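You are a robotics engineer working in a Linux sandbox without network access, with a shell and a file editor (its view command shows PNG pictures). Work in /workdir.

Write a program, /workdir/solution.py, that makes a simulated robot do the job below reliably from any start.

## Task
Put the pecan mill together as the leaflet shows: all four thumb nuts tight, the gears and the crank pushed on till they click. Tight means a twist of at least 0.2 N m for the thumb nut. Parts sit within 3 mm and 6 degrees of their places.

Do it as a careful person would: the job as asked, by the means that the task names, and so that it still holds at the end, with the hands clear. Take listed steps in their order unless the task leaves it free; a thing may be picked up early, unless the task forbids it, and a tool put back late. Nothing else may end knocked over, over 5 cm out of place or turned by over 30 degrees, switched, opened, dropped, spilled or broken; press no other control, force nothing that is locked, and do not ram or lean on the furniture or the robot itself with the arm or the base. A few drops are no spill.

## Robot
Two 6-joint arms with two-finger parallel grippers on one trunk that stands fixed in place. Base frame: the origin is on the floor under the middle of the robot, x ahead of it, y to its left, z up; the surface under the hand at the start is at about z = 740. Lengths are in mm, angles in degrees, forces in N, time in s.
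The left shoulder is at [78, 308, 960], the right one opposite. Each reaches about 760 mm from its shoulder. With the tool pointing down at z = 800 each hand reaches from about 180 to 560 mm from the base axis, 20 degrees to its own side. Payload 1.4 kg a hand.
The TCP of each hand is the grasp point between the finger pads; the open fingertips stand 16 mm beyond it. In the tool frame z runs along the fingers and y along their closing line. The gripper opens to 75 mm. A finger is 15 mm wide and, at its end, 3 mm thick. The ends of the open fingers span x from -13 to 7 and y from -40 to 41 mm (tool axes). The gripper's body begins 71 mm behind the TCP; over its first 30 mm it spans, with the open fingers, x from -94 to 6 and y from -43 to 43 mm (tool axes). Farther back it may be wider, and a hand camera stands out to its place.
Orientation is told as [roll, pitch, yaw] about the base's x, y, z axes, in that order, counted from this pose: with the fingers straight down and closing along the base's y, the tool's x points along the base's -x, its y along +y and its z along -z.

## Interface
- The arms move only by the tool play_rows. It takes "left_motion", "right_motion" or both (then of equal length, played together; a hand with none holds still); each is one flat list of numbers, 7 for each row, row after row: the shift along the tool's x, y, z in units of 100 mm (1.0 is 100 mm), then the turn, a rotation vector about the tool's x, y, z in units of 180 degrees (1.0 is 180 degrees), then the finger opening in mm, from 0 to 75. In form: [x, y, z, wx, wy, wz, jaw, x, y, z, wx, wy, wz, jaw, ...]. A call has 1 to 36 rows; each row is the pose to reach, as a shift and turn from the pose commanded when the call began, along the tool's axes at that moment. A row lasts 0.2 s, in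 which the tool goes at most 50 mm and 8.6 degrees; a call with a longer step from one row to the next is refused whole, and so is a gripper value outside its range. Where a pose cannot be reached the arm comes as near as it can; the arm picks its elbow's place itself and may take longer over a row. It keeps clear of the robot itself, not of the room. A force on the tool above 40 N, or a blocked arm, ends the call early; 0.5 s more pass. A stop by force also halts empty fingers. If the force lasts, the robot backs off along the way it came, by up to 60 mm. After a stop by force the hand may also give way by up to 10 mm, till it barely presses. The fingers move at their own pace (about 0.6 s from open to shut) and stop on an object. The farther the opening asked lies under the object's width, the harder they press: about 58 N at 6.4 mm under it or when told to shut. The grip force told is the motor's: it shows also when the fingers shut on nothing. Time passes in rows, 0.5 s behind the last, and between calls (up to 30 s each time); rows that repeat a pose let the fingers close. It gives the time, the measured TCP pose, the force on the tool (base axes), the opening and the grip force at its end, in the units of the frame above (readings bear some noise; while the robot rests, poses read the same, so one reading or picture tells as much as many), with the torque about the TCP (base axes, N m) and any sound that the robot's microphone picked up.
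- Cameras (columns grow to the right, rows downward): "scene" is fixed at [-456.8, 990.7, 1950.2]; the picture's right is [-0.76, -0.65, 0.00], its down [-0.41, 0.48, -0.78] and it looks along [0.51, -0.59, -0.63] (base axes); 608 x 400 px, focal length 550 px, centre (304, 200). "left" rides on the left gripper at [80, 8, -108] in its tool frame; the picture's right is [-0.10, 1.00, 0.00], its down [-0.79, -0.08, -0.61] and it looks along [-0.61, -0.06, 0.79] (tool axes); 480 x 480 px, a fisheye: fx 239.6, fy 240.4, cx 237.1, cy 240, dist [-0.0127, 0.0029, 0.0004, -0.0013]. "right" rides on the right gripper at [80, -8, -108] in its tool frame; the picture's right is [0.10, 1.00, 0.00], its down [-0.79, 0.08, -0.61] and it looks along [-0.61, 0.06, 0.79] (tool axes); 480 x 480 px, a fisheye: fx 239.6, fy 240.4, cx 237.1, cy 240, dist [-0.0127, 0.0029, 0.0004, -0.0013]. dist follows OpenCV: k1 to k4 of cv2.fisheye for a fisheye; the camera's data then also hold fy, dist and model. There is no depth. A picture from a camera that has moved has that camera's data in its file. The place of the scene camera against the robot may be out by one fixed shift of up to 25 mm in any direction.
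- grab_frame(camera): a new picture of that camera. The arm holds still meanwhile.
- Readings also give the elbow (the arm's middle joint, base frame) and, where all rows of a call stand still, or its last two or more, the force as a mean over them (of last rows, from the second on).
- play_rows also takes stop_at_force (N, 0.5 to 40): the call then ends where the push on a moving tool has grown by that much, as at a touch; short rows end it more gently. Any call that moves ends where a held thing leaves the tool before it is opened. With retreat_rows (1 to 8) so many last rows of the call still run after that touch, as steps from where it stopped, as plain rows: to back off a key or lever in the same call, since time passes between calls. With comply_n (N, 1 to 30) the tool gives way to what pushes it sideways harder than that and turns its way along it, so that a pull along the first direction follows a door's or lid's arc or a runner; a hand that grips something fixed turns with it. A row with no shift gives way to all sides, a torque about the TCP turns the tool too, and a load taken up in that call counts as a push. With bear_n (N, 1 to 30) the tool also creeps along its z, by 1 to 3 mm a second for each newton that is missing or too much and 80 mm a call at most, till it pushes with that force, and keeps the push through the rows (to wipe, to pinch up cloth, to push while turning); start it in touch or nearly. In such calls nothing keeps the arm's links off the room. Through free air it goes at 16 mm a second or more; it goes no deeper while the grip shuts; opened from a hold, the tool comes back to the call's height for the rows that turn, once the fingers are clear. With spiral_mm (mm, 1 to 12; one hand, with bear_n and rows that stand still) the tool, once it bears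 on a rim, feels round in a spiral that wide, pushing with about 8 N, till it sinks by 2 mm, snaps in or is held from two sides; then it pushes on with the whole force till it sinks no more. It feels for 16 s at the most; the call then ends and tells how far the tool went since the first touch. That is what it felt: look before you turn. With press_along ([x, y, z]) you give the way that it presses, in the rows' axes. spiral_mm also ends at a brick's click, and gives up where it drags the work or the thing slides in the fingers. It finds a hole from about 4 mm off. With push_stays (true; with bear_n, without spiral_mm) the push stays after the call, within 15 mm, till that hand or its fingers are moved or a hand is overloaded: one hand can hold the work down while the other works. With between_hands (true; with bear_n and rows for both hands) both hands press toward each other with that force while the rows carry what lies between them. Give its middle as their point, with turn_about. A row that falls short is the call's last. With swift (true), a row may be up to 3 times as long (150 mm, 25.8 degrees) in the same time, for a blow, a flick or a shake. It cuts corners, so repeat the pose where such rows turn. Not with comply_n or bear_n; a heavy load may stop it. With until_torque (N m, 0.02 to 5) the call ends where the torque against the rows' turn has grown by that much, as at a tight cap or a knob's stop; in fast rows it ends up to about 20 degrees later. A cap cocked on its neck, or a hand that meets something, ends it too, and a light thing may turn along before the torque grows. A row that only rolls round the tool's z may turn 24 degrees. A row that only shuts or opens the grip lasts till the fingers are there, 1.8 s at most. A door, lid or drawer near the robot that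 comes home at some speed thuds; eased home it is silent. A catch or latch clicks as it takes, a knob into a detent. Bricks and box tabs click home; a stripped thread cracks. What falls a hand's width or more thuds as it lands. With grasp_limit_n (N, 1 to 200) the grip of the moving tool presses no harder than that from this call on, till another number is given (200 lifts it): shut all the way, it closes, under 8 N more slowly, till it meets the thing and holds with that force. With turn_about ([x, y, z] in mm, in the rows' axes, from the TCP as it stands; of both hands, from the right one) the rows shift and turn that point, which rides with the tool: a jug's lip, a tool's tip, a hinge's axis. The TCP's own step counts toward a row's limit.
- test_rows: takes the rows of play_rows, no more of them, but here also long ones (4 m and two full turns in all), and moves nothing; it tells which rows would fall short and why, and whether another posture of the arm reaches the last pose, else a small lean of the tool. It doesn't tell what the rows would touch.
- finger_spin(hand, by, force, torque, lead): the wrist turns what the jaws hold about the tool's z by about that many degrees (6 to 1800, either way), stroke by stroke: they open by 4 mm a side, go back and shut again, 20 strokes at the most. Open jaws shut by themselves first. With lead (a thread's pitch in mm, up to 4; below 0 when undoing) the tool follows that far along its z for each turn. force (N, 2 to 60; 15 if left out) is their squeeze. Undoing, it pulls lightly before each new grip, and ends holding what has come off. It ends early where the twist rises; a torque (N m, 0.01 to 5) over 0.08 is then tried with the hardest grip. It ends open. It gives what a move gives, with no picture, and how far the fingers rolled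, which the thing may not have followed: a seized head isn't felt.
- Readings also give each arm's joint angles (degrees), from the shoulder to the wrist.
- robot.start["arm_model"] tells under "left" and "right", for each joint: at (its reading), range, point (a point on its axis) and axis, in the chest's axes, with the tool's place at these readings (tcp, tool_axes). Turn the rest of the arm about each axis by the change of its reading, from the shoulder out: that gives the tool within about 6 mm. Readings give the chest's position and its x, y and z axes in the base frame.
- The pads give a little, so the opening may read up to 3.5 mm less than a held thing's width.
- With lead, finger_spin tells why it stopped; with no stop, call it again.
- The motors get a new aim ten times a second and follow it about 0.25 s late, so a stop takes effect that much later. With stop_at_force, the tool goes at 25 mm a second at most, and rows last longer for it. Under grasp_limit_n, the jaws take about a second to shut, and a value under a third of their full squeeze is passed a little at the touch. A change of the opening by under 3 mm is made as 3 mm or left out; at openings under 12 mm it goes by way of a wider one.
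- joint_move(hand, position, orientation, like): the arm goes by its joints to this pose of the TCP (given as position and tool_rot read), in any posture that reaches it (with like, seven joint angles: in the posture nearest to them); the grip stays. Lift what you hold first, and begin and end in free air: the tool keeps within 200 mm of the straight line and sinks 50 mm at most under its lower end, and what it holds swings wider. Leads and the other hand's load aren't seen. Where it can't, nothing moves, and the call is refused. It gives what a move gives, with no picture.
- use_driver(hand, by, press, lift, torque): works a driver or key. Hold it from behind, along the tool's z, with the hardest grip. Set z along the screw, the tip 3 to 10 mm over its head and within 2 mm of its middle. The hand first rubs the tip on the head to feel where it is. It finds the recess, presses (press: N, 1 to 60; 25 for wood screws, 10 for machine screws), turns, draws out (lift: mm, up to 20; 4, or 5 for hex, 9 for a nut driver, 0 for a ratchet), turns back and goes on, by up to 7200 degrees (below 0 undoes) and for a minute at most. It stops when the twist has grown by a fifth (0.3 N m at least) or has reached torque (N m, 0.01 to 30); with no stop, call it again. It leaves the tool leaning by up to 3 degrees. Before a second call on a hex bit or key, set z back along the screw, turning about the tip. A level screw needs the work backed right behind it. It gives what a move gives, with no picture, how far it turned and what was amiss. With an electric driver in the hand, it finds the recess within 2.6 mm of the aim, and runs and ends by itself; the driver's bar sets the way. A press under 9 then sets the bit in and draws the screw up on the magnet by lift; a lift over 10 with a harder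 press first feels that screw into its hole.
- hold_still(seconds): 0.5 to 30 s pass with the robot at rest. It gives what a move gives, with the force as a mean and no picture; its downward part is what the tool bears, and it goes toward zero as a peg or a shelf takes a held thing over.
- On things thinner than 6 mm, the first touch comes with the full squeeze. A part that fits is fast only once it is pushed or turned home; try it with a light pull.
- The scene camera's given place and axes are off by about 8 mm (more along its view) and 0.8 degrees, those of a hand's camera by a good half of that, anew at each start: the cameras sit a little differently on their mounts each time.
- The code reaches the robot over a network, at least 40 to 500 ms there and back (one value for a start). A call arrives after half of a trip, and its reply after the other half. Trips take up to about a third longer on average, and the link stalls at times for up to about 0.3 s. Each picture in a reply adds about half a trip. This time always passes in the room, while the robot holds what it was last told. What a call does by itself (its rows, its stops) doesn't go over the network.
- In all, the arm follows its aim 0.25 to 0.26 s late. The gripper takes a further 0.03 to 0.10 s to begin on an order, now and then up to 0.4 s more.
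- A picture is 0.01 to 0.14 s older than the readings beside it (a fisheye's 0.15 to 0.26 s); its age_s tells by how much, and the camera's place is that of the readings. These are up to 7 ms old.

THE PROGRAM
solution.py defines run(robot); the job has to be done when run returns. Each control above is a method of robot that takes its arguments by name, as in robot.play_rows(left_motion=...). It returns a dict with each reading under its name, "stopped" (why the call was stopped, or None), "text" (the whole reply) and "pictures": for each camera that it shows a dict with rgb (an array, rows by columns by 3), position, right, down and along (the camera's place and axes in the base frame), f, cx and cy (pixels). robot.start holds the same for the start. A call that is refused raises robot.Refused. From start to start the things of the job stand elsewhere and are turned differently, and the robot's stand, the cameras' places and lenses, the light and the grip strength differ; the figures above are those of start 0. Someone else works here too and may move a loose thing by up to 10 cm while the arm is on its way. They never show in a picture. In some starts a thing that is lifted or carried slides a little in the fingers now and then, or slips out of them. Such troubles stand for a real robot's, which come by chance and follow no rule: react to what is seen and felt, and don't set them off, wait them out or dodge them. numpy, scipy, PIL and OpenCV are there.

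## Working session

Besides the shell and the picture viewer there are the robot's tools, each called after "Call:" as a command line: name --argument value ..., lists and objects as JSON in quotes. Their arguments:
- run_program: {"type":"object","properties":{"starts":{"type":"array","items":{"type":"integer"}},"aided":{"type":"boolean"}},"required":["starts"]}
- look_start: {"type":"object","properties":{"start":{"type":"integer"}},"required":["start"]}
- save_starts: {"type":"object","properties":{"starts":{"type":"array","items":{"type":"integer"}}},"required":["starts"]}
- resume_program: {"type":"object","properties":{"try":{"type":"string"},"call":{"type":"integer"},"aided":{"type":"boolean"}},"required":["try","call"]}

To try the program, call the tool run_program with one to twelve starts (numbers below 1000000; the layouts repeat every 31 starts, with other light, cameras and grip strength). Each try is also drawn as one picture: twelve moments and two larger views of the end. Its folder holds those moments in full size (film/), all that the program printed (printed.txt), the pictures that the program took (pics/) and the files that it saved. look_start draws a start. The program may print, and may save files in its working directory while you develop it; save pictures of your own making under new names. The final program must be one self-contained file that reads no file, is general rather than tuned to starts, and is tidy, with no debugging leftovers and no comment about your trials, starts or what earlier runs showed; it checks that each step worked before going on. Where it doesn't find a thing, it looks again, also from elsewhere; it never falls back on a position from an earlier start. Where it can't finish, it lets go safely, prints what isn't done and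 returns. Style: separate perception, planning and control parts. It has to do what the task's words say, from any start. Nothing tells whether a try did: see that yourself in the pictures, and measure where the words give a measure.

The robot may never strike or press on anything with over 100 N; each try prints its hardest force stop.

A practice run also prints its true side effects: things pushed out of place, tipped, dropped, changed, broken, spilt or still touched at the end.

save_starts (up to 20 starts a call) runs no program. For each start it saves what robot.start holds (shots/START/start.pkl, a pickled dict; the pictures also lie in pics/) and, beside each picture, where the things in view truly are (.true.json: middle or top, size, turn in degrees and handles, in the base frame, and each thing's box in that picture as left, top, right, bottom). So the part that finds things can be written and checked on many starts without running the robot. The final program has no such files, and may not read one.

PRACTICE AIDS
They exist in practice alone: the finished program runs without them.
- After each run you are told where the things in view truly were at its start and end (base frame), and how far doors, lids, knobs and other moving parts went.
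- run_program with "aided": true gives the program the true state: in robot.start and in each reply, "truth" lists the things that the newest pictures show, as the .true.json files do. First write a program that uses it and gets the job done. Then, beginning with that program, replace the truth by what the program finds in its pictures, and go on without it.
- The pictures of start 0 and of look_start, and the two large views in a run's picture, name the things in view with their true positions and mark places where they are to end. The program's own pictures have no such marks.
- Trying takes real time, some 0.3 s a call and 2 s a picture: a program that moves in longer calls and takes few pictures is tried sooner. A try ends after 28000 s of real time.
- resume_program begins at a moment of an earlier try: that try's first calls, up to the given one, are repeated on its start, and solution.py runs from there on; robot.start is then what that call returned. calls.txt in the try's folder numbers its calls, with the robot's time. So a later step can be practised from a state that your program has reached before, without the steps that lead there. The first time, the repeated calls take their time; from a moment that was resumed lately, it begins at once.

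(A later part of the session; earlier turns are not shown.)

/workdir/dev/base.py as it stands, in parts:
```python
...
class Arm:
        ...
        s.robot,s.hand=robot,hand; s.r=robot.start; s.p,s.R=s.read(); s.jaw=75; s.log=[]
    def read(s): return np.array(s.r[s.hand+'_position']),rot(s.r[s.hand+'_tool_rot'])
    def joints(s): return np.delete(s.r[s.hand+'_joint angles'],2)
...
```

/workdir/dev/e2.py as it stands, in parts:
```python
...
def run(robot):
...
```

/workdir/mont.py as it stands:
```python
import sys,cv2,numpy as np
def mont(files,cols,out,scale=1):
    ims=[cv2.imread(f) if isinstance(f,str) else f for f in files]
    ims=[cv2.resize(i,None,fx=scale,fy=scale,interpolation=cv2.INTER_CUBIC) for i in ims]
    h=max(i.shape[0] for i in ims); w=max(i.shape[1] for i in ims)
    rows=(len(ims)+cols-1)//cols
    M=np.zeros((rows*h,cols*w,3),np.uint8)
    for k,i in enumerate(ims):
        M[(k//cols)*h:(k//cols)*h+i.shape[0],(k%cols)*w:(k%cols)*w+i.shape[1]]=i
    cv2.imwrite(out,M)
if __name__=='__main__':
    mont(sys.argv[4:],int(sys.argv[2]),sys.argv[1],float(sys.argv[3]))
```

View /workdir/v/a.png

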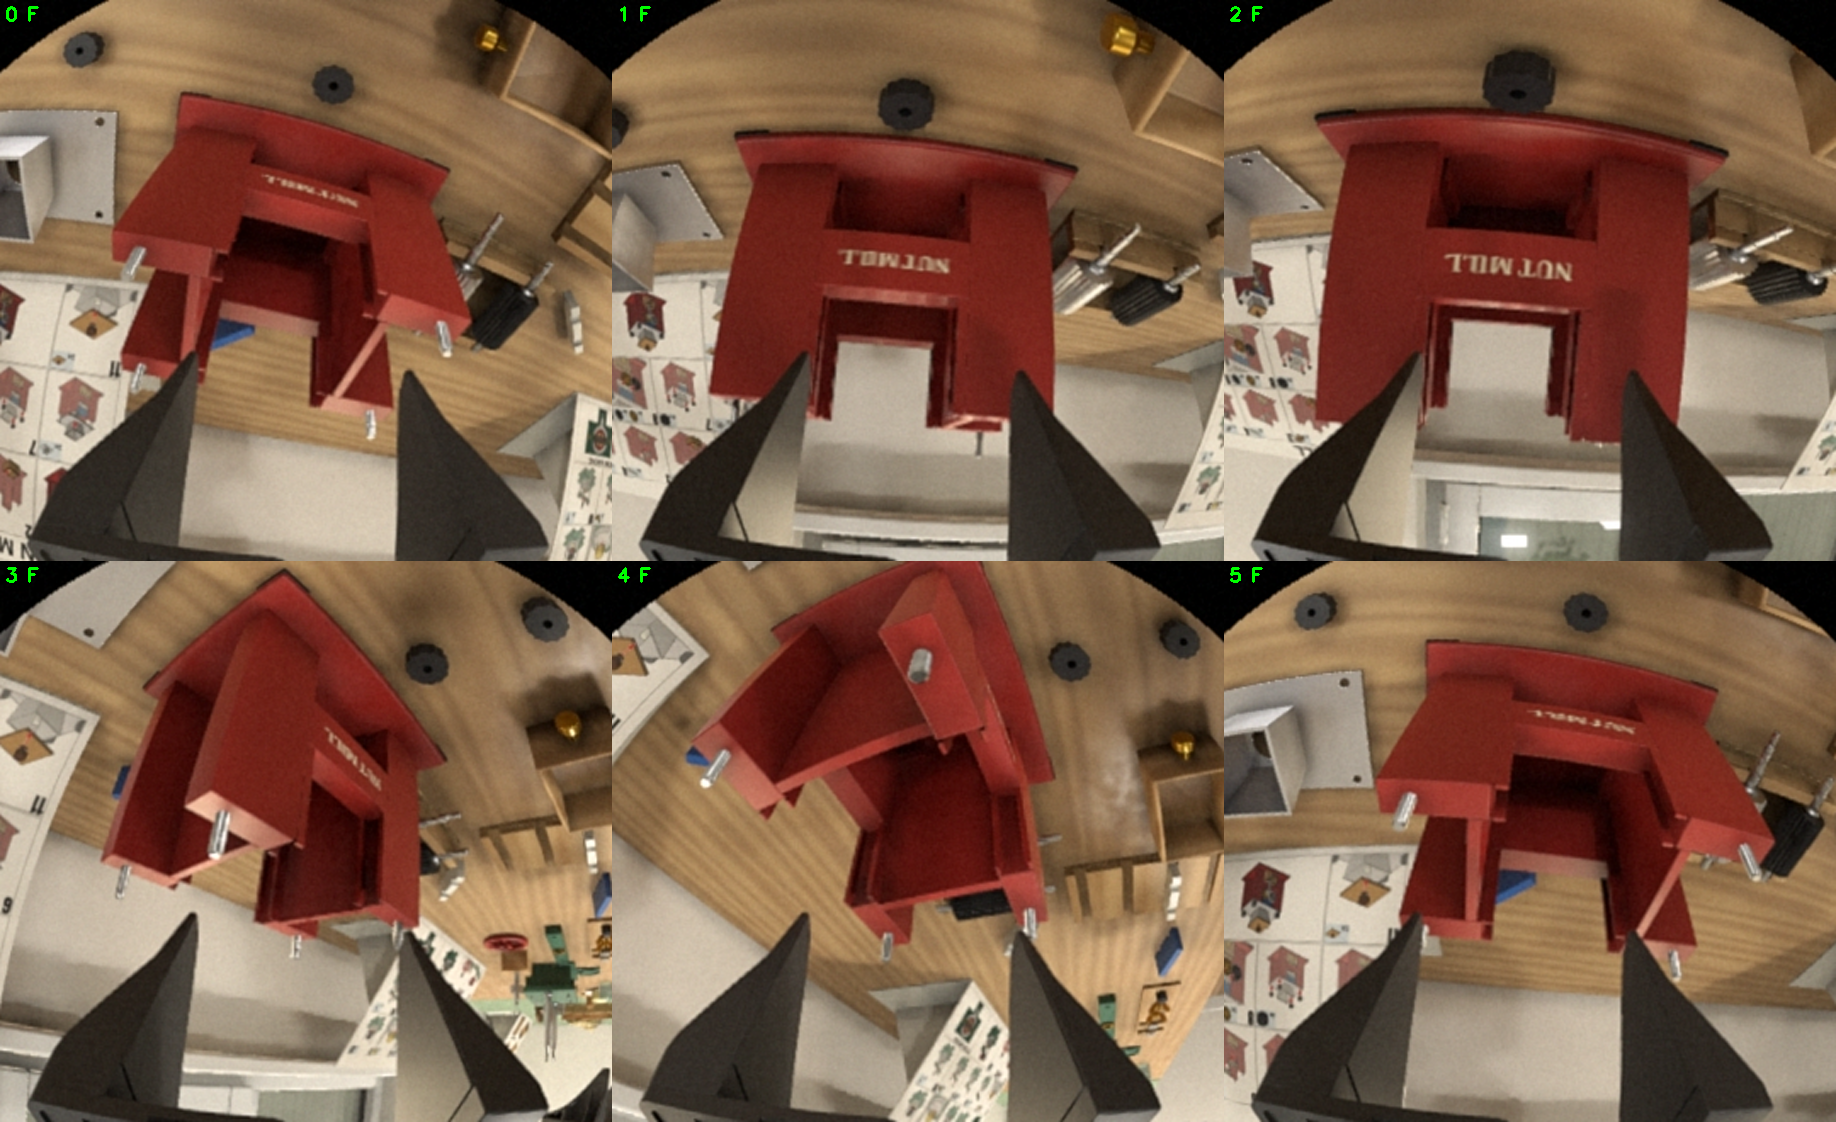

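View /workdir/v/b.png

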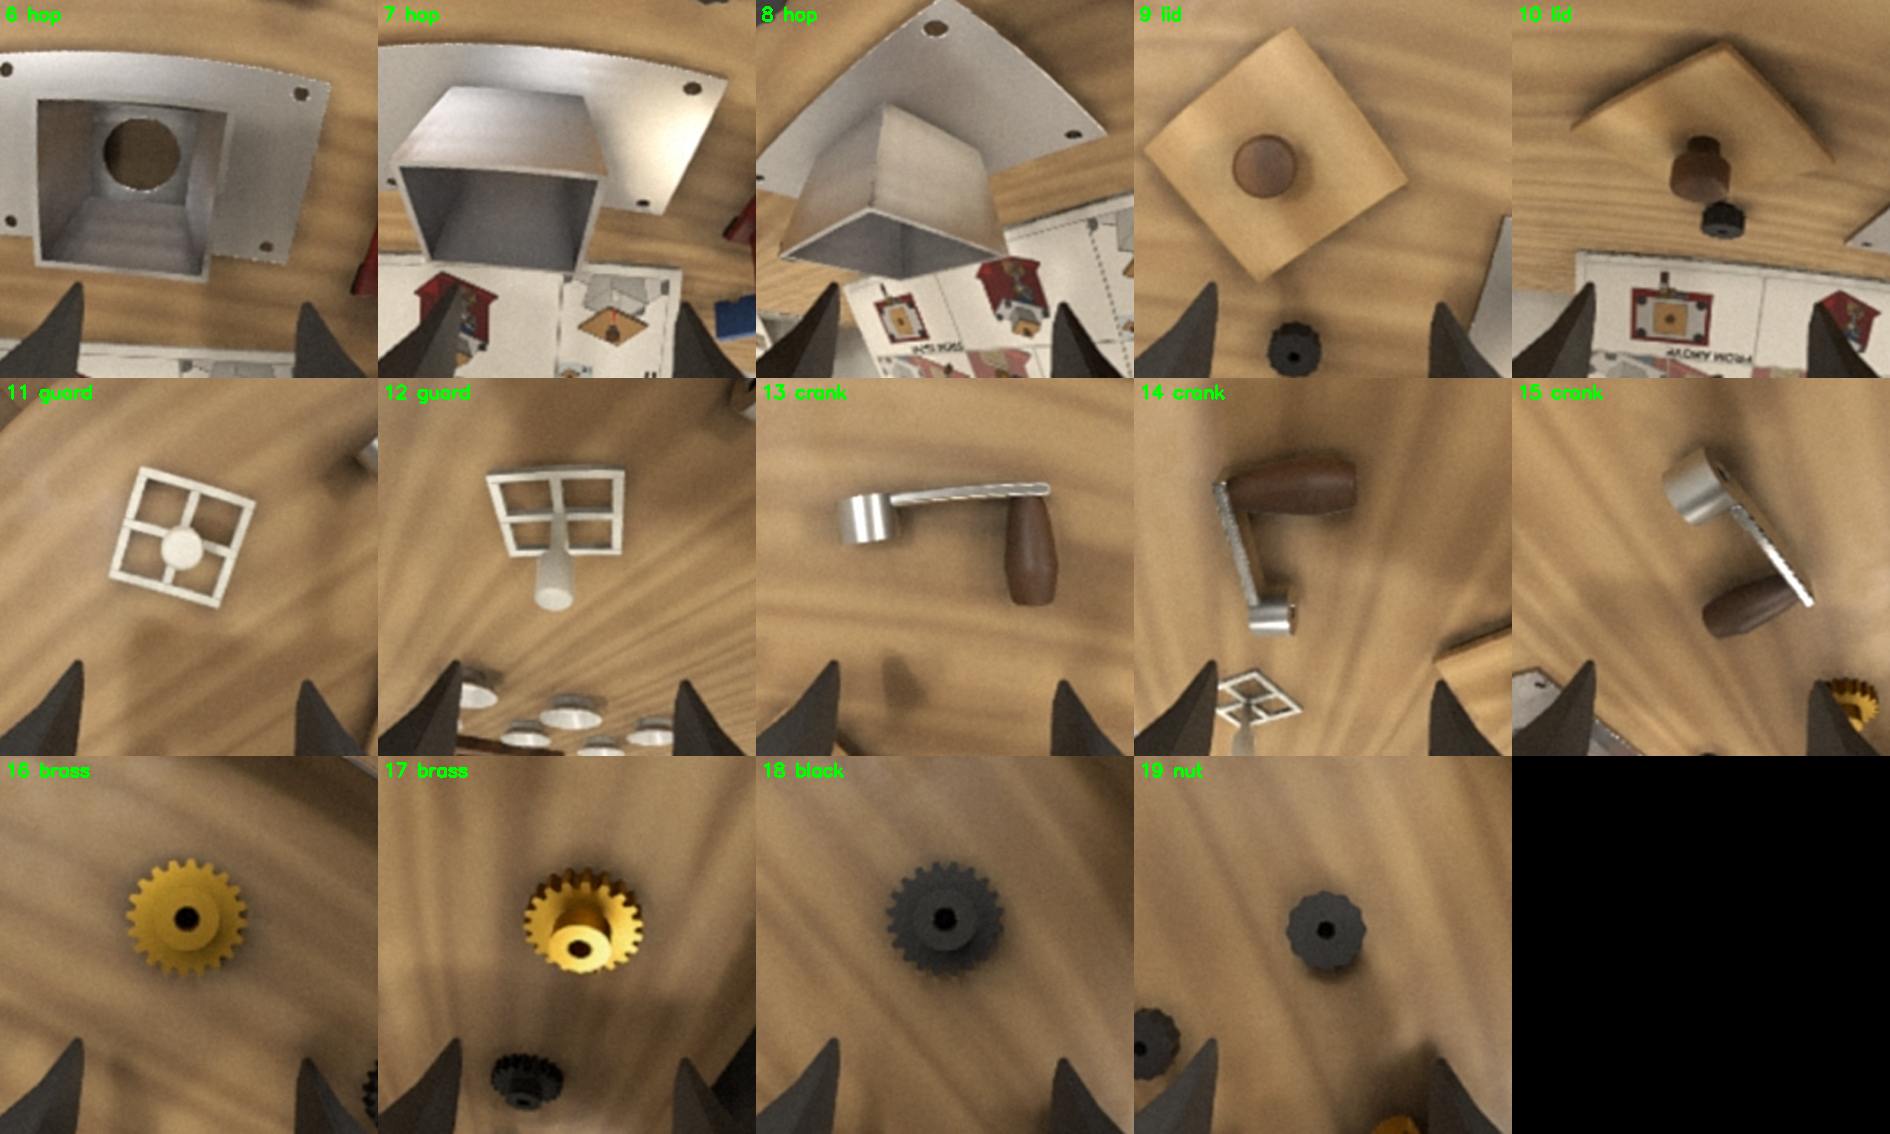

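View /workdir/v/c.png

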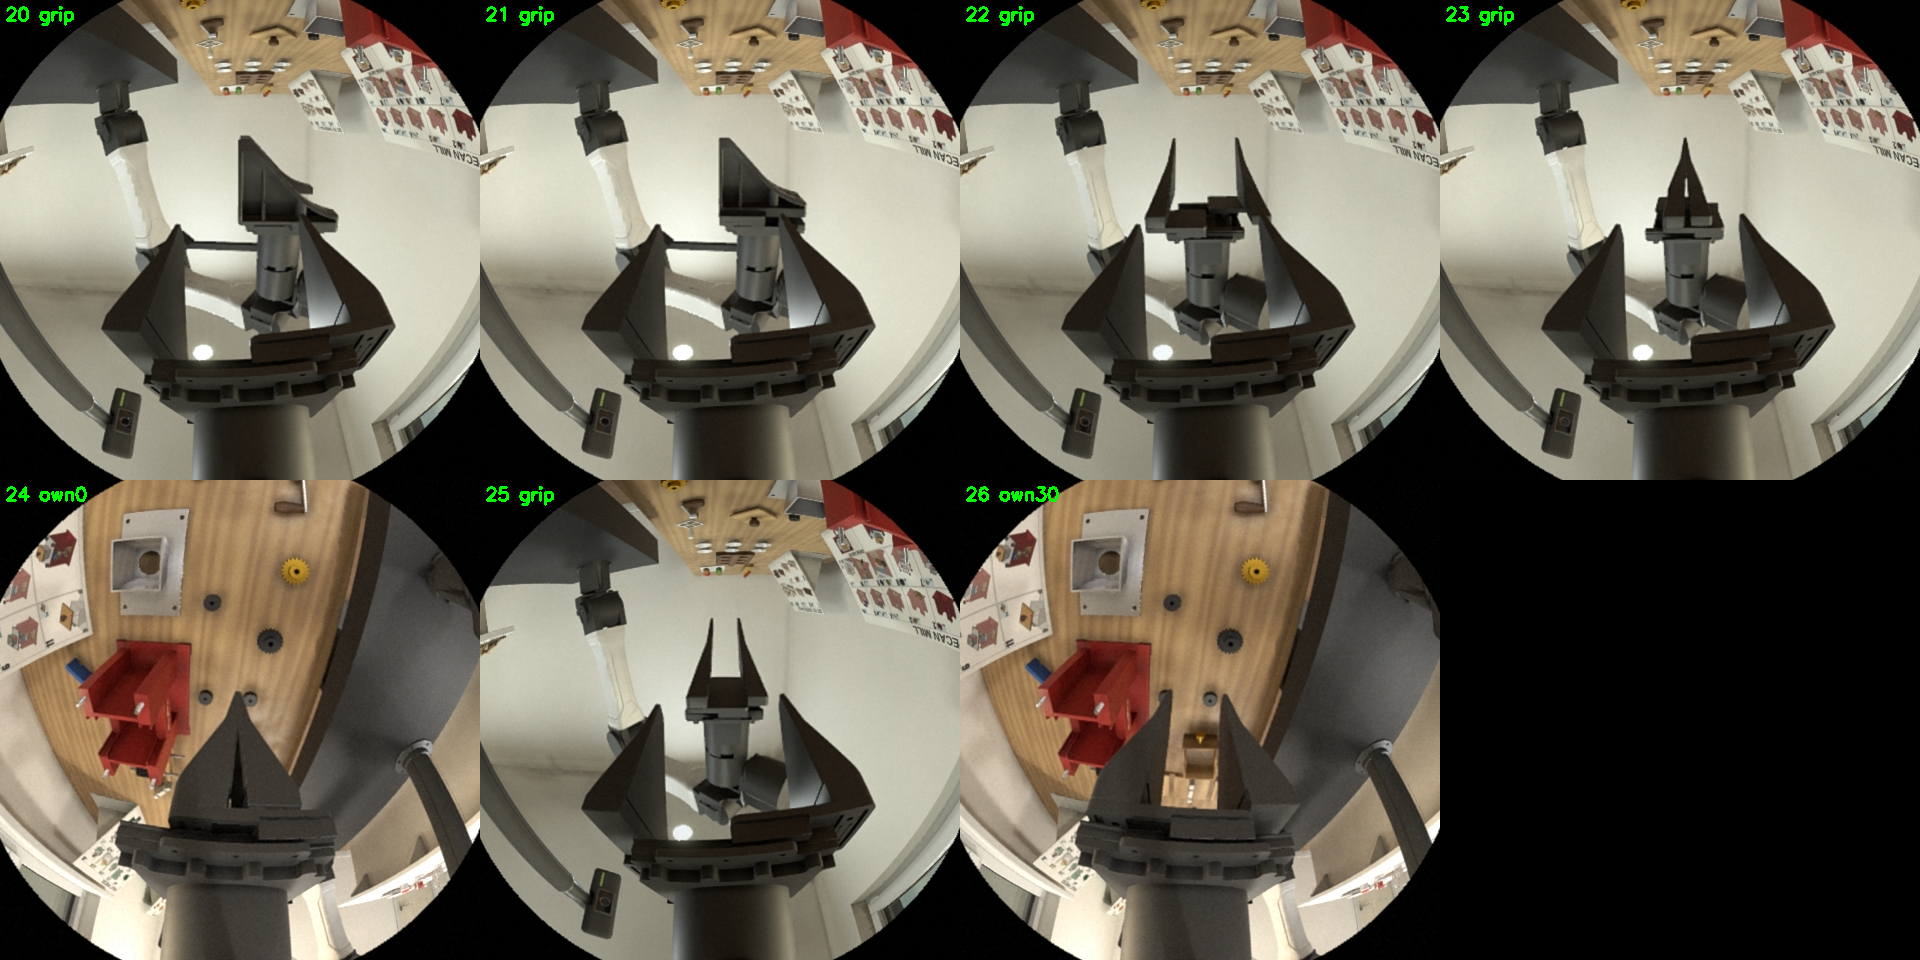

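```bash
cd /workdir; mkdir -p src
cat > src/10_geometry.py <<'E'
# ---------------------------------------------------------------- geometry

X, Y, Z = np.eye(3)


def unit(v):
    v = np.asarray(v, float)
    return v / (np.linalg.norm(v, axis=-1, keepdims=True) + 1e-12)


def turn(axis, degrees):
    """Rotation matrix about an axis."""
    return Rotation.from_rotvec(unit(axis) * np.radians(degrees)).as_matrix()


def pose(position=(0, 0, 0), rotation=None):
    t = np.eye(4)
    t[:3, 3] = position
    if rotation is not None:
        t[:3, :3] = rotation
    return t


def shift(x=0.0, y=0.0, z=0.0):
    return pose((x, y, z))


def spin(axis, degrees):
    return pose(rotation=turn(axis, degrees))


def inv(t):
    return pose(-t[:3, :3].T @ t[:3, 3], t[:3, :3].T)


def apply(t, points):
    return np.asarray(points, float) @ t[:3, :3].T + t[:3, 3]


def step_pose(step):
    """Pose from six numbers: a shift in mm and a rotation vector in degrees."""
    return pose(step[:3], Rotation.from_rotvec(np.radians(step[3:])).as_matrix())


def pose_step(t):
    return np.r_[t[:3, 3], np.degrees(Rotation.from_matrix(t[:3, :3]).as_rotvec())]


def gap(a, b):
    """Distance and angle between two poses."""
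    step = pose_step(inv(a) @ b)
    return np.linalg.norm(step[:3]), np.linalg.norm(step[3:])


def blend(a, b, share):
    return a @ step_pose(pose_step(inv(a) @ b) * share)


def skew(v):
    return np.array([[0, -v[2], v[1]], [v[2], 0, -v[0]], [-v[1], v[0], 0]])


def adjoint(t):
    """Carries a small step from the axes of pose t into the axes that t is given in."""
    r = t[:3, :3]
    return np.block([[r, np.radians(1) * skew(t[:3, 3]) @ r], [np.zeros((3, 3)), r]])


def spread(*sigmas):
    return np.diag(np.square(np.array(sigmas, float)))


def flat_pose(x, y, yaw, z=0.0):
    return pose((x, y, z), turn(Z, yaw))


def yaw_of(t):
    return np.degrees(np.arctan2(t[1, 0] - t[0, 1], t[0, 0] + t[1, 1]))


def heading(v):
    return np.degrees(np.arctan2(v[1], v[0]))


def wrap(degrees, period=360.0):
    return (degrees + period / 2) % period - period / 2
E
cat > src/20_shapes.py <<'E'
# ---------------------------------------------------------------- shapes

class Piece:
    """A convex solid (its face planes), with its sharp edges and its round limbs."""

    def __init__(self, corners=None, edges=(), limbs=()):
        self.corners = np.zeros((0, 3)) if corners is None else np.array(corners, float)
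        self.edges = np.array(edges, float).reshape(-1, 2, 3)
        self.limbs = np.array(limbs, float).reshape(-1, 8)

    def planes(self):
        faces = ConvexHull(self.corners).equations
        return faces[np.unique(faces.round(4) + 0.0, axis=0, return_index=True)[1]]

    def moved(self, t):
        limbs = np.c_[apply(t, self.limbs[:, :3]), self.limbs[:, 3:6] @ t[:3, :3].T, self.limbs[:, 6:]]
        return Piece(apply(t, self.corners), apply(t, self.edges), limbs)


def loop(points):
    return list(zip(points, np.roll(points, -1, axis=0)))


def prism(foot, top):
    return Piece(list(foot) + list(top), loop(foot) + loop(top) + list(zip(foot, top)))


def box(xs, ys, zs):
    plan = [(xs[0], ys[0]), (xs[1], ys[0]), (xs[1], ys[1]), (xs[0], ys[1])]
    return prism(*[[(x, y, z) for x, y in plan] for z in zs])


def circle(radius, z, count=24, centre=(0, 0), arc=(0, 360)):
    angles = np.radians(np.linspace(*arc, count + 1))
    return np.c_[centre[0] + radius * np.cos(angles), centre[1] + radius * np.sin(angles), np.full(count + 1, z)]


def line(points):
    """An edge that belongs to no solid of its own, such as the rim of a hole."""
    return Piece(edges=list(zip(points[:-1], points[1:])))


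def barrel(radius, zs, centre=(0, 0), top_radius=None, rims=(True, True)):
    """A cylinder or a cone's stump along z."""
    radii = (radius, radius if top_radius is None else top_radius)
    count = int(np.clip(3 * max(radii), 12, 48))
    edges = [e for r, z, rim in zip(radii, zs, rims) if rim for e in line(circle(r, z, count, centre)).edges]
    rungs = max(1, round(abs(zs[1] - zs[0]) / 3))
    slope = (radii[1] - radii[0]) / (zs[1] - zs[0])
    limbs = [(*centre, zs[0] + (zs[1] - zs[0]) * s, 0, 0, 1, radii[0] + (radii[1] - radii[0]) * s, slope)
             for s in (np.arange(rungs) + 0.5) / rungs]
    return Piece(np.vstack([circle(r, z, 12, centre)[:-1] for r, z in zip(radii, zs)]), edges, limbs)


class Shape:
    """A rigid thing made of pieces: it tells what it hides and where its edges run."""

    def __init__(self, pieces, pitch=3.0):
        self.pieces = pieces
        solids = [p.planes() for p in pieces if len(p.corners)]
        self.planes = np.vstack(solids)
        self.first = np.cumsum([0] + [len(s) for s in solids[:-1]])
        self.corners = np.vstack([p.corners for p in pieces])
        self.centre = (self.corners.min(0) + self.corners.max(0)) / 2
        self.radius = np.linalg.norm(self.corners - self.centre, axis=1).max()
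        self.limbs = np.vstack([p.limbs for p in pieces])
        self.edges = np.vstack([p.edges for p in pieces])
        spans = self.edges[:, 1] - self.edges[:, 0]
        counts = np.maximum(1, np.round(np.linalg.norm(spans, axis=1) / pitch)).astype(int)
        index = np.repeat(np.arange(len(counts)), counts)
        share = np.concatenate([(np.arange(n) + 0.5) / n for n in counts])
        points, tangents = self.edges[index, 0] + spans[index] * share[:, None], unit(spans[index])
        marks = np.concatenate([np.full(len(p.edges), not len(p.corners)) for p in pieces])[index]
        keep = marks | self._creased(points, tangents)
        self.points, self.tangents, self.index, self.share = points[keep], tangents[keep], index[keep], share[keep]

    def _creased(self, points, tangents):
        """False where an edge is buried in another piece or lies flush with it."""
        u = unit(np.cross(tangents, (0.31, 0.57, 0.76)))
        v = np.cross(tangents, u)
        angles = np.linspace(0, 2 * np.pi, 24, endpoint=False)
        filled = np.mean([self.depth(points + 0.3 * (np.cos(a) * u + np.sin(a) * v)) < 1e-6 for a in angles], axis=0)
        return (abs(filled - 0.5) > 0.05) & (filled < 0.93)

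    def depth(self, points):
        """About the distance of points from the shape; below zero inside."""
        heights = points @ self.planes[:, :3].T + self.planes[:, 3]
        return np.maximum.reduceat(heights, self.first, axis=1).min(axis=1)

    def hides(self, points, eye, margin=-0.15):
        """Which points lie behind the shape, grown by the margin, as seen from the eye."""
        there = points @ self.planes[:, :3].T + self.planes[:, 3] - margin
        here = self.planes[:, :3] @ eye + self.planes[:, 3] - margin
        rate = there - here
        cut = -here / np.where(abs(rate) < 1e-9, 1e-9, rate)
        enter = np.maximum.reduceat(np.where(rate < 0, cut, 0.0), self.first, axis=1)
        leave = np.minimum.reduceat(np.where(rate >= 0, cut, 1.0), self.first, axis=1)
        return (np.maximum(enter, 0) < np.minimum(leave, 1)).any(axis=1)

    def outline(self, eye):
        """Points and tangents of all edges and limbs, for an eye given in the shape's axes."""
        centre, axis, radius, slope = np.split(self.limbs, [3, 6, 7], axis=1)
        along = np.sum((eye - centre) * axis, axis=1, keepdims=True)
        across = eye - centre - along * axis
        cosine = (radius + slope * along) / (np.linalg.norm(across, axis=1, keepdims=True) + 1e-9)
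        seen = abs(cosine[:, 0]) < 0.95
        points, tangents = [self.points], [self.tangents]
        for side in (1, -1):
            out = cosine * unit(across) + side * np.sqrt(np.maximum(0, 1 - cosine ** 2)) * np.cross(axis, unit(across))
            points.append((centre + radius * out)[seen])
            tangents.append(unit(axis + slope * out)[seen])
        return np.vstack(points), np.vstack(tangents)
E
cat > src/30_vision.py <<'E'
# ---------------------------------------------------------------- perception: pictures and edge fitting

class View:
    """One picture with its lens. Points are given in the camera's axes: right, down, along."""

    def __init__(self, picture):
        self.rgb = cv2.GaussianBlur(np.asarray(picture["rgb"], np.float32), (0, 0), 0.7)
        self.focal = np.array([picture["f"], picture.get("fy", picture["f"])])
        self.centre = np.array([picture["cx"], picture["cy"]])
        self.dist = picture.get("dist")
        axes = np.column_stack([picture[k] for k in ("right", "down", "along")])
        self.told = pose(picture["position"], Rotation.from_matrix(axes).as_matrix())
        self.size = np.array(self.rgb.shape[1::-1])

    def _stretch(self, angle):
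        return np.polyval(list(self.dist[::-1]) + [1], angle * angle)

    def project(self, points):
        if self.dist is None:
            return self.centre + self.focal * points[..., :2] / np.maximum(points[..., 2:], 1e-3)
        off = np.hypot(points[..., 0], points[..., 1]) + 1e-9
        angle = np.minimum(np.arctan2(off, points[..., 2]), 1.5)
        return self.centre + self.focal * points[..., :2] * (angle * self._stretch(angle) / off)[..., None]

    def rays(self, pixels):
        flat = (np.asarray(pixels, float) - self.centre) / self.focal
        if self.dist is None:
            return unit(np.concatenate([flat, np.ones_like(flat[..., :1])], axis=-1))
        off = np.linalg.norm(flat, axis=-1, keepdims=True) + 1e-9
        angle = off
        for _ in range(4):
            angle = off / self._stretch(angle)
        return np.concatenate([flat / off * np.sin(angle), np.cos(angle)], axis=-1)

    def covers(self, pixels, border=4):
        inside = np.all((pixels > border) & (pixels < self.size - 1 - border), axis=-1)
        if self.dist is not None:
            inside &= np.linalg.norm((pixels - self.centre) / self.focal, axis=-1) < 1.05
        return inside

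    def sample(self, pixels, image=None):
        pixels = np.asarray(pixels, np.float32)
        grid = pixels.reshape(pixels.shape[0], -1, 2)
        image = self.rgb if image is None else image
        values = cv2.remap(image, grid[..., 0], grid[..., 1], cv2.INTER_LINEAR, borderMode=cv2.BORDER_REPLICATE)
        return values.reshape(pixels.shape[:-1] + image.shape[2:])


def visible_edges(view, shape, place, screens=()):
    """The edge points of a shape at a place (camera axes) that neither it nor the screens hide."""
    eye = inv(place)[:3, 3]
    points, tangents = shape.outline(eye)
    keep = view.covers(view.project(apply(place, points)))
    keep &= abs(np.sum(unit(points - eye) * tangents, axis=1)) < 0.97
    keep[keep] = ~shape.hides(points[keep], eye)
    for screen, at, margin in screens:
        there = inv(at)
        keep[keep] = ~screen.hides(apply(there @ place, points[keep]), there[:3, 3], margin)
    return points[keep], tangents[keep]


def edge_geometry(view, place, points, tangents):
    """Pixels of edge points, the edges' normals there, and how a step of the shape moves them along these."""
    seen = apply(place, points)
    pixels = view.project(seen)
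    rates = np.stack([(view.project(seen + 0.01 * place[:3, k]) - pixels) / 0.01 for k in range(3)], axis=-1)
    along = unit(np.einsum("nij,nj->ni", rates, tangents))
    normals = np.c_[-along[:, 1], along[:, 0]]
    pull = np.einsum("ni,nij->nj", normals, rates)
    return pixels, normals, np.c_[pull, np.radians(1) * np.cross(points, pull)]


def edge_strength(view, pixels, normals, reach):
    """Colour contrast across each edge point at half-pixel offsets along its normal."""
    offsets = np.arange(-2 * reach - 2, 2 * reach + 3) / 2
    along = np.c_[normals[:, 1], -normals[:, 0]]
    lines = pixels[:, None] + normals[:, None] * offsets[None, :, None]
    colours = sum(view.sample(lines + k * along[:, None]) for k in (-1.5, 0, 1.5)) / 3
    change = np.linalg.norm(colours[:, 4:] - colours[:, :-4], axis=-1)
    level = np.linalg.norm(colours.mean(axis=1), axis=-1, keepdims=True)
    return offsets[2:-2], change / (0.5 * level + 40)


def find_edges(view, pixels, normals, reach):
    """For each edge point the offsets of the three strongest picture edges near it, and their weights."""
    offsets, strength = edge_strength(view, pixels, normals, reach)
    before, middle, after = strength[:, :-2], strength[:, 1:-1], strength[:, 2:]
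    peaks = np.where((middle > before) & (middle >= after), middle, 0.0)
    best = np.argsort(-peaks, axis=1)[:, :3]
    rows = np.arange(len(pixels))[:, None]
    fine = 0.25 * (before - after) / np.minimum(before - 2 * middle + after, -1e-6)
    weight = np.clip((peaks[rows, best] - 0.04) / 0.16, 0, None)
    return offsets[1:-1][best] + np.clip(fine[rows, best], -0.25, 0.25), np.minimum(weight, weight ** 0.3)


Fit = namedtuple("Fit", "place score count info")


def fit_shape(view, shape, guess, doubt, screens=(), reaches=(10, 6, 3, 2), start=None):
    """Moves a shape from a guessed place (camera axes; doubt: its covariance) onto the picture's edges."""
    place = guess if start is None else start
    prior = np.linalg.inv(doubt)
    for reach in reaches:
        points, tangents = visible_edges(view, shape, place, screens)
        if len(points) < 8:
            return Fit(guess, 0.0, 0, np.zeros((6, 6)))
        pixels, normals, rates = edge_geometry(view, place, points, tangents)
        offsets, weights = find_edges(view, pixels, normals, reach)
        drift, step = pose_step(inv(guess) @ place), np.zeros(6)
        trust = min(1.0, 40 / len(points))
        for width in np.geomspace(0.6 * reach, max(0.5, 0.2 * reach), 6):
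            misses = offsets - (rates @ step)[:, None]
            votes = weights * np.exp(-0.5 * (misses / width) ** 2)
            votes /= votes.sum(axis=1, keepdims=True) + 0.2
            scale = trust / (0.6 * width) ** 2
            info = scale * rates.T @ (rates * votes.sum(axis=1)[:, None])
            step += np.linalg.solve(info + prior, scale * rates.T @ (votes * misses).sum(axis=1) - prior @ (drift + step))
        place = place @ step_pose(step)
    misses = offsets - (rates @ step)[:, None]
    score = np.mean(np.max(np.minimum(weights, 1) * np.exp(-0.5 * (misses / 0.8) ** 2), axis=1))
    return Fit(place, score, len(points), info)
E
cat > src/00_head.py <<'E'
"""Puts the pecan mill together as its leaflet shows."""

from collections import namedtuple

import cv2
import numpy as np
from scipy.spatial import ConvexHull
from scipy.spatial.transform import Rotation
E
cat > dev/lib.py <<'E'
import glob,pickle,json,sys,time
sys.path[:0]=['/workdir/dev','/workdir']
for _f in sorted(glob.glob('/workdir/src/*.py')):
    exec(compile(open(_f).read(),_f,'exec'),globals())
from mont import mont
def draw(view,items,s=3,crop=None,raw=None,gain=1,label=None,pad=20):
    """items: (shape,place[,screens])"""
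    im=np.clip((view.rgb if raw is None else raw.astype(np.float32))[:,:,::-1]*gain,0,255).astype(np.uint8)
    im=cv2.resize(im,None,fx=s,fy=s,interpolation=cv2.INTER_CUBIC); allp=[]
    cols=[(0,255,0),(255,255,0),(255,0,255),(0,255,255),(255,128,0)]
    for k,it in enumerate(items):
        p,t=visible_edges(view,it[0],it[1],it[2] if len(it)>2 else ())
        px=(view.project(apply(it[1],p))+.5)*s-.5; allp.append(px)
        for u,v in px: cv2.circle(im,(int(round(u*8)),int(round(v*8))),6,cols[k%5],-1,cv2.LINE_AA,3)
    if crop=='auto':
        a=np.vstack(allp)
        if len(a): lo=np.maximum(a.min(0)-pad*s,0).astype(int); hi=(a.max(0)+pad*s).astype(int); im=im[lo[1]:hi[1],lo[0]:hi[0]]
    elif crop: im=im[int(crop[1]*s):int(crop[3]*s),int(crop[0]*s):int(crop[2]*s)]
    im=np.ascontiguousarray(im)
    if label: cv2.putText(im,label,(4,16),0,.5,(255,255,255),3); cv2.putText(im,label,(4,16),0,.5,(0,0,0),1)
    return im
def fitto(im,w,h):
    k=min(w/im.shape[1],h/im.shape[0]); return cv2.resize(im,None,fx=k,fy=k,interpolation=cv2.INTER_AREA if k<1 else cv2.INTER_CUBIC)
def load(run,name='log.pkl'): return pickle.load(open(glob.glob(f'/workdir/runs/{run}*')[0]+'/'+name,'rb'))
np.set_printoptions(precision=2,suppress=True,linewidth=160)
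E
cat > dev/m1.py <<'E'
from lib import *
P=dict(bx=100,by=70,b0=2,b1=7,wx=88,wy=53,wi=35,top=149,win=35,gx=40,g0=49.5,g1=38.5,sill=89,d1=55,dx=36,web0=42,web1=47,webtop=149,sx=76,sy=44,sr=3,stop=169)
def frame(P):
    globals().update(P); pc=[box((-bx,bx),(-by,by),(b0,b1))]
    for i in (1,-1):
        pc.append(box((i*web0,i*web1),(-wi,wi),(b1,webtop)))
        for j in (1,-1):
            pc+=[box((i*gx,i*wx),(j*wi,j*wy),(b1,top)),box((i*win,i*gx),(j*g0,j*wy),(sill,top)),box((i*win,i*gx),(j*wi,j*g1),(sill,top)),barrel(sr,(top,stop),(i*sx,j*sy))]
        pc.append(box((i*dx,i*gx),(-wy,-wi),(b1,d1)))
    pc+=[box((-gx,gx),(-wy,-wi),(d1,sill)),box((-gx,gx),(wi,wy),(b1,sill))]
    return pc
if __name__=='__main__':
    L=load('007')[:6]+load('006')[22:24]+load('006')[4:5]
    S=Shape(frame(P)); W=flat_pose(454,3,-91,740); ims=[]; out=[]
    for l in L:
        v=View(l['pic']); g=inv(v.told)@W; t=time.time()
        f=fit_shape(v,S,g,spread(30,30,30,6,6,6),reaches=(25,20,15,10,6,4,3,2))
        print(f.score,f.count,pose_step(inv(v.told)@W@inv(f.place)),time.time()-t)
        ims.append(draw(v,[(S,f.place)],2,(80,0,400,300),gain=1.3)); out.append(f.place)
    mont(ims,3,'v/a.png'); pickle.dump(out,open('dev/m1.pkl','wb'))
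E
python3 dev/m1.py
```

```text
0.5043937808471529 1415 [ 1.74 -5.01 -6.6  -1.1   0.73 -0.95] 0.1473524570465088
0.531880048277353 1182 [ 3.03 -0.27 -9.98 -0.67  0.34 -1.04] 0.12538647651672363
0.5626833811361973 1020 [  2.98   1.16 -10.13  -0.69  -0.22  -1.23] 0.10074305534362793
0.5503442066557448 1333 [ 9.01  0.68 -4.84 -0.87 -0.18 -1.86] 0.1421823501586914
0.4752908533976357 1327 [10.13 -5.46 -2.38 -1.42 -0.84 -3.51] 0.1393599510192871
0.48103176971191597 1424 [ 2.17 -5.2  -6.89 -1.52  0.34 -1.04] 0.1385021209716797
0.5451600585692337 1188 [-0.28 -9.26 -7.35  0.73  1.49 -0.48] 0.13631701469421387
0.39291021250078656 1145 [-13.71 -21.79  20.4   -2.76   1.13  -2.72] 0.12760305404663086
0.4791855051552274 1463 [ 12.96 -13.11  -1.16  -2.2   -1.02  -3.17] 0.1475200653076172
```

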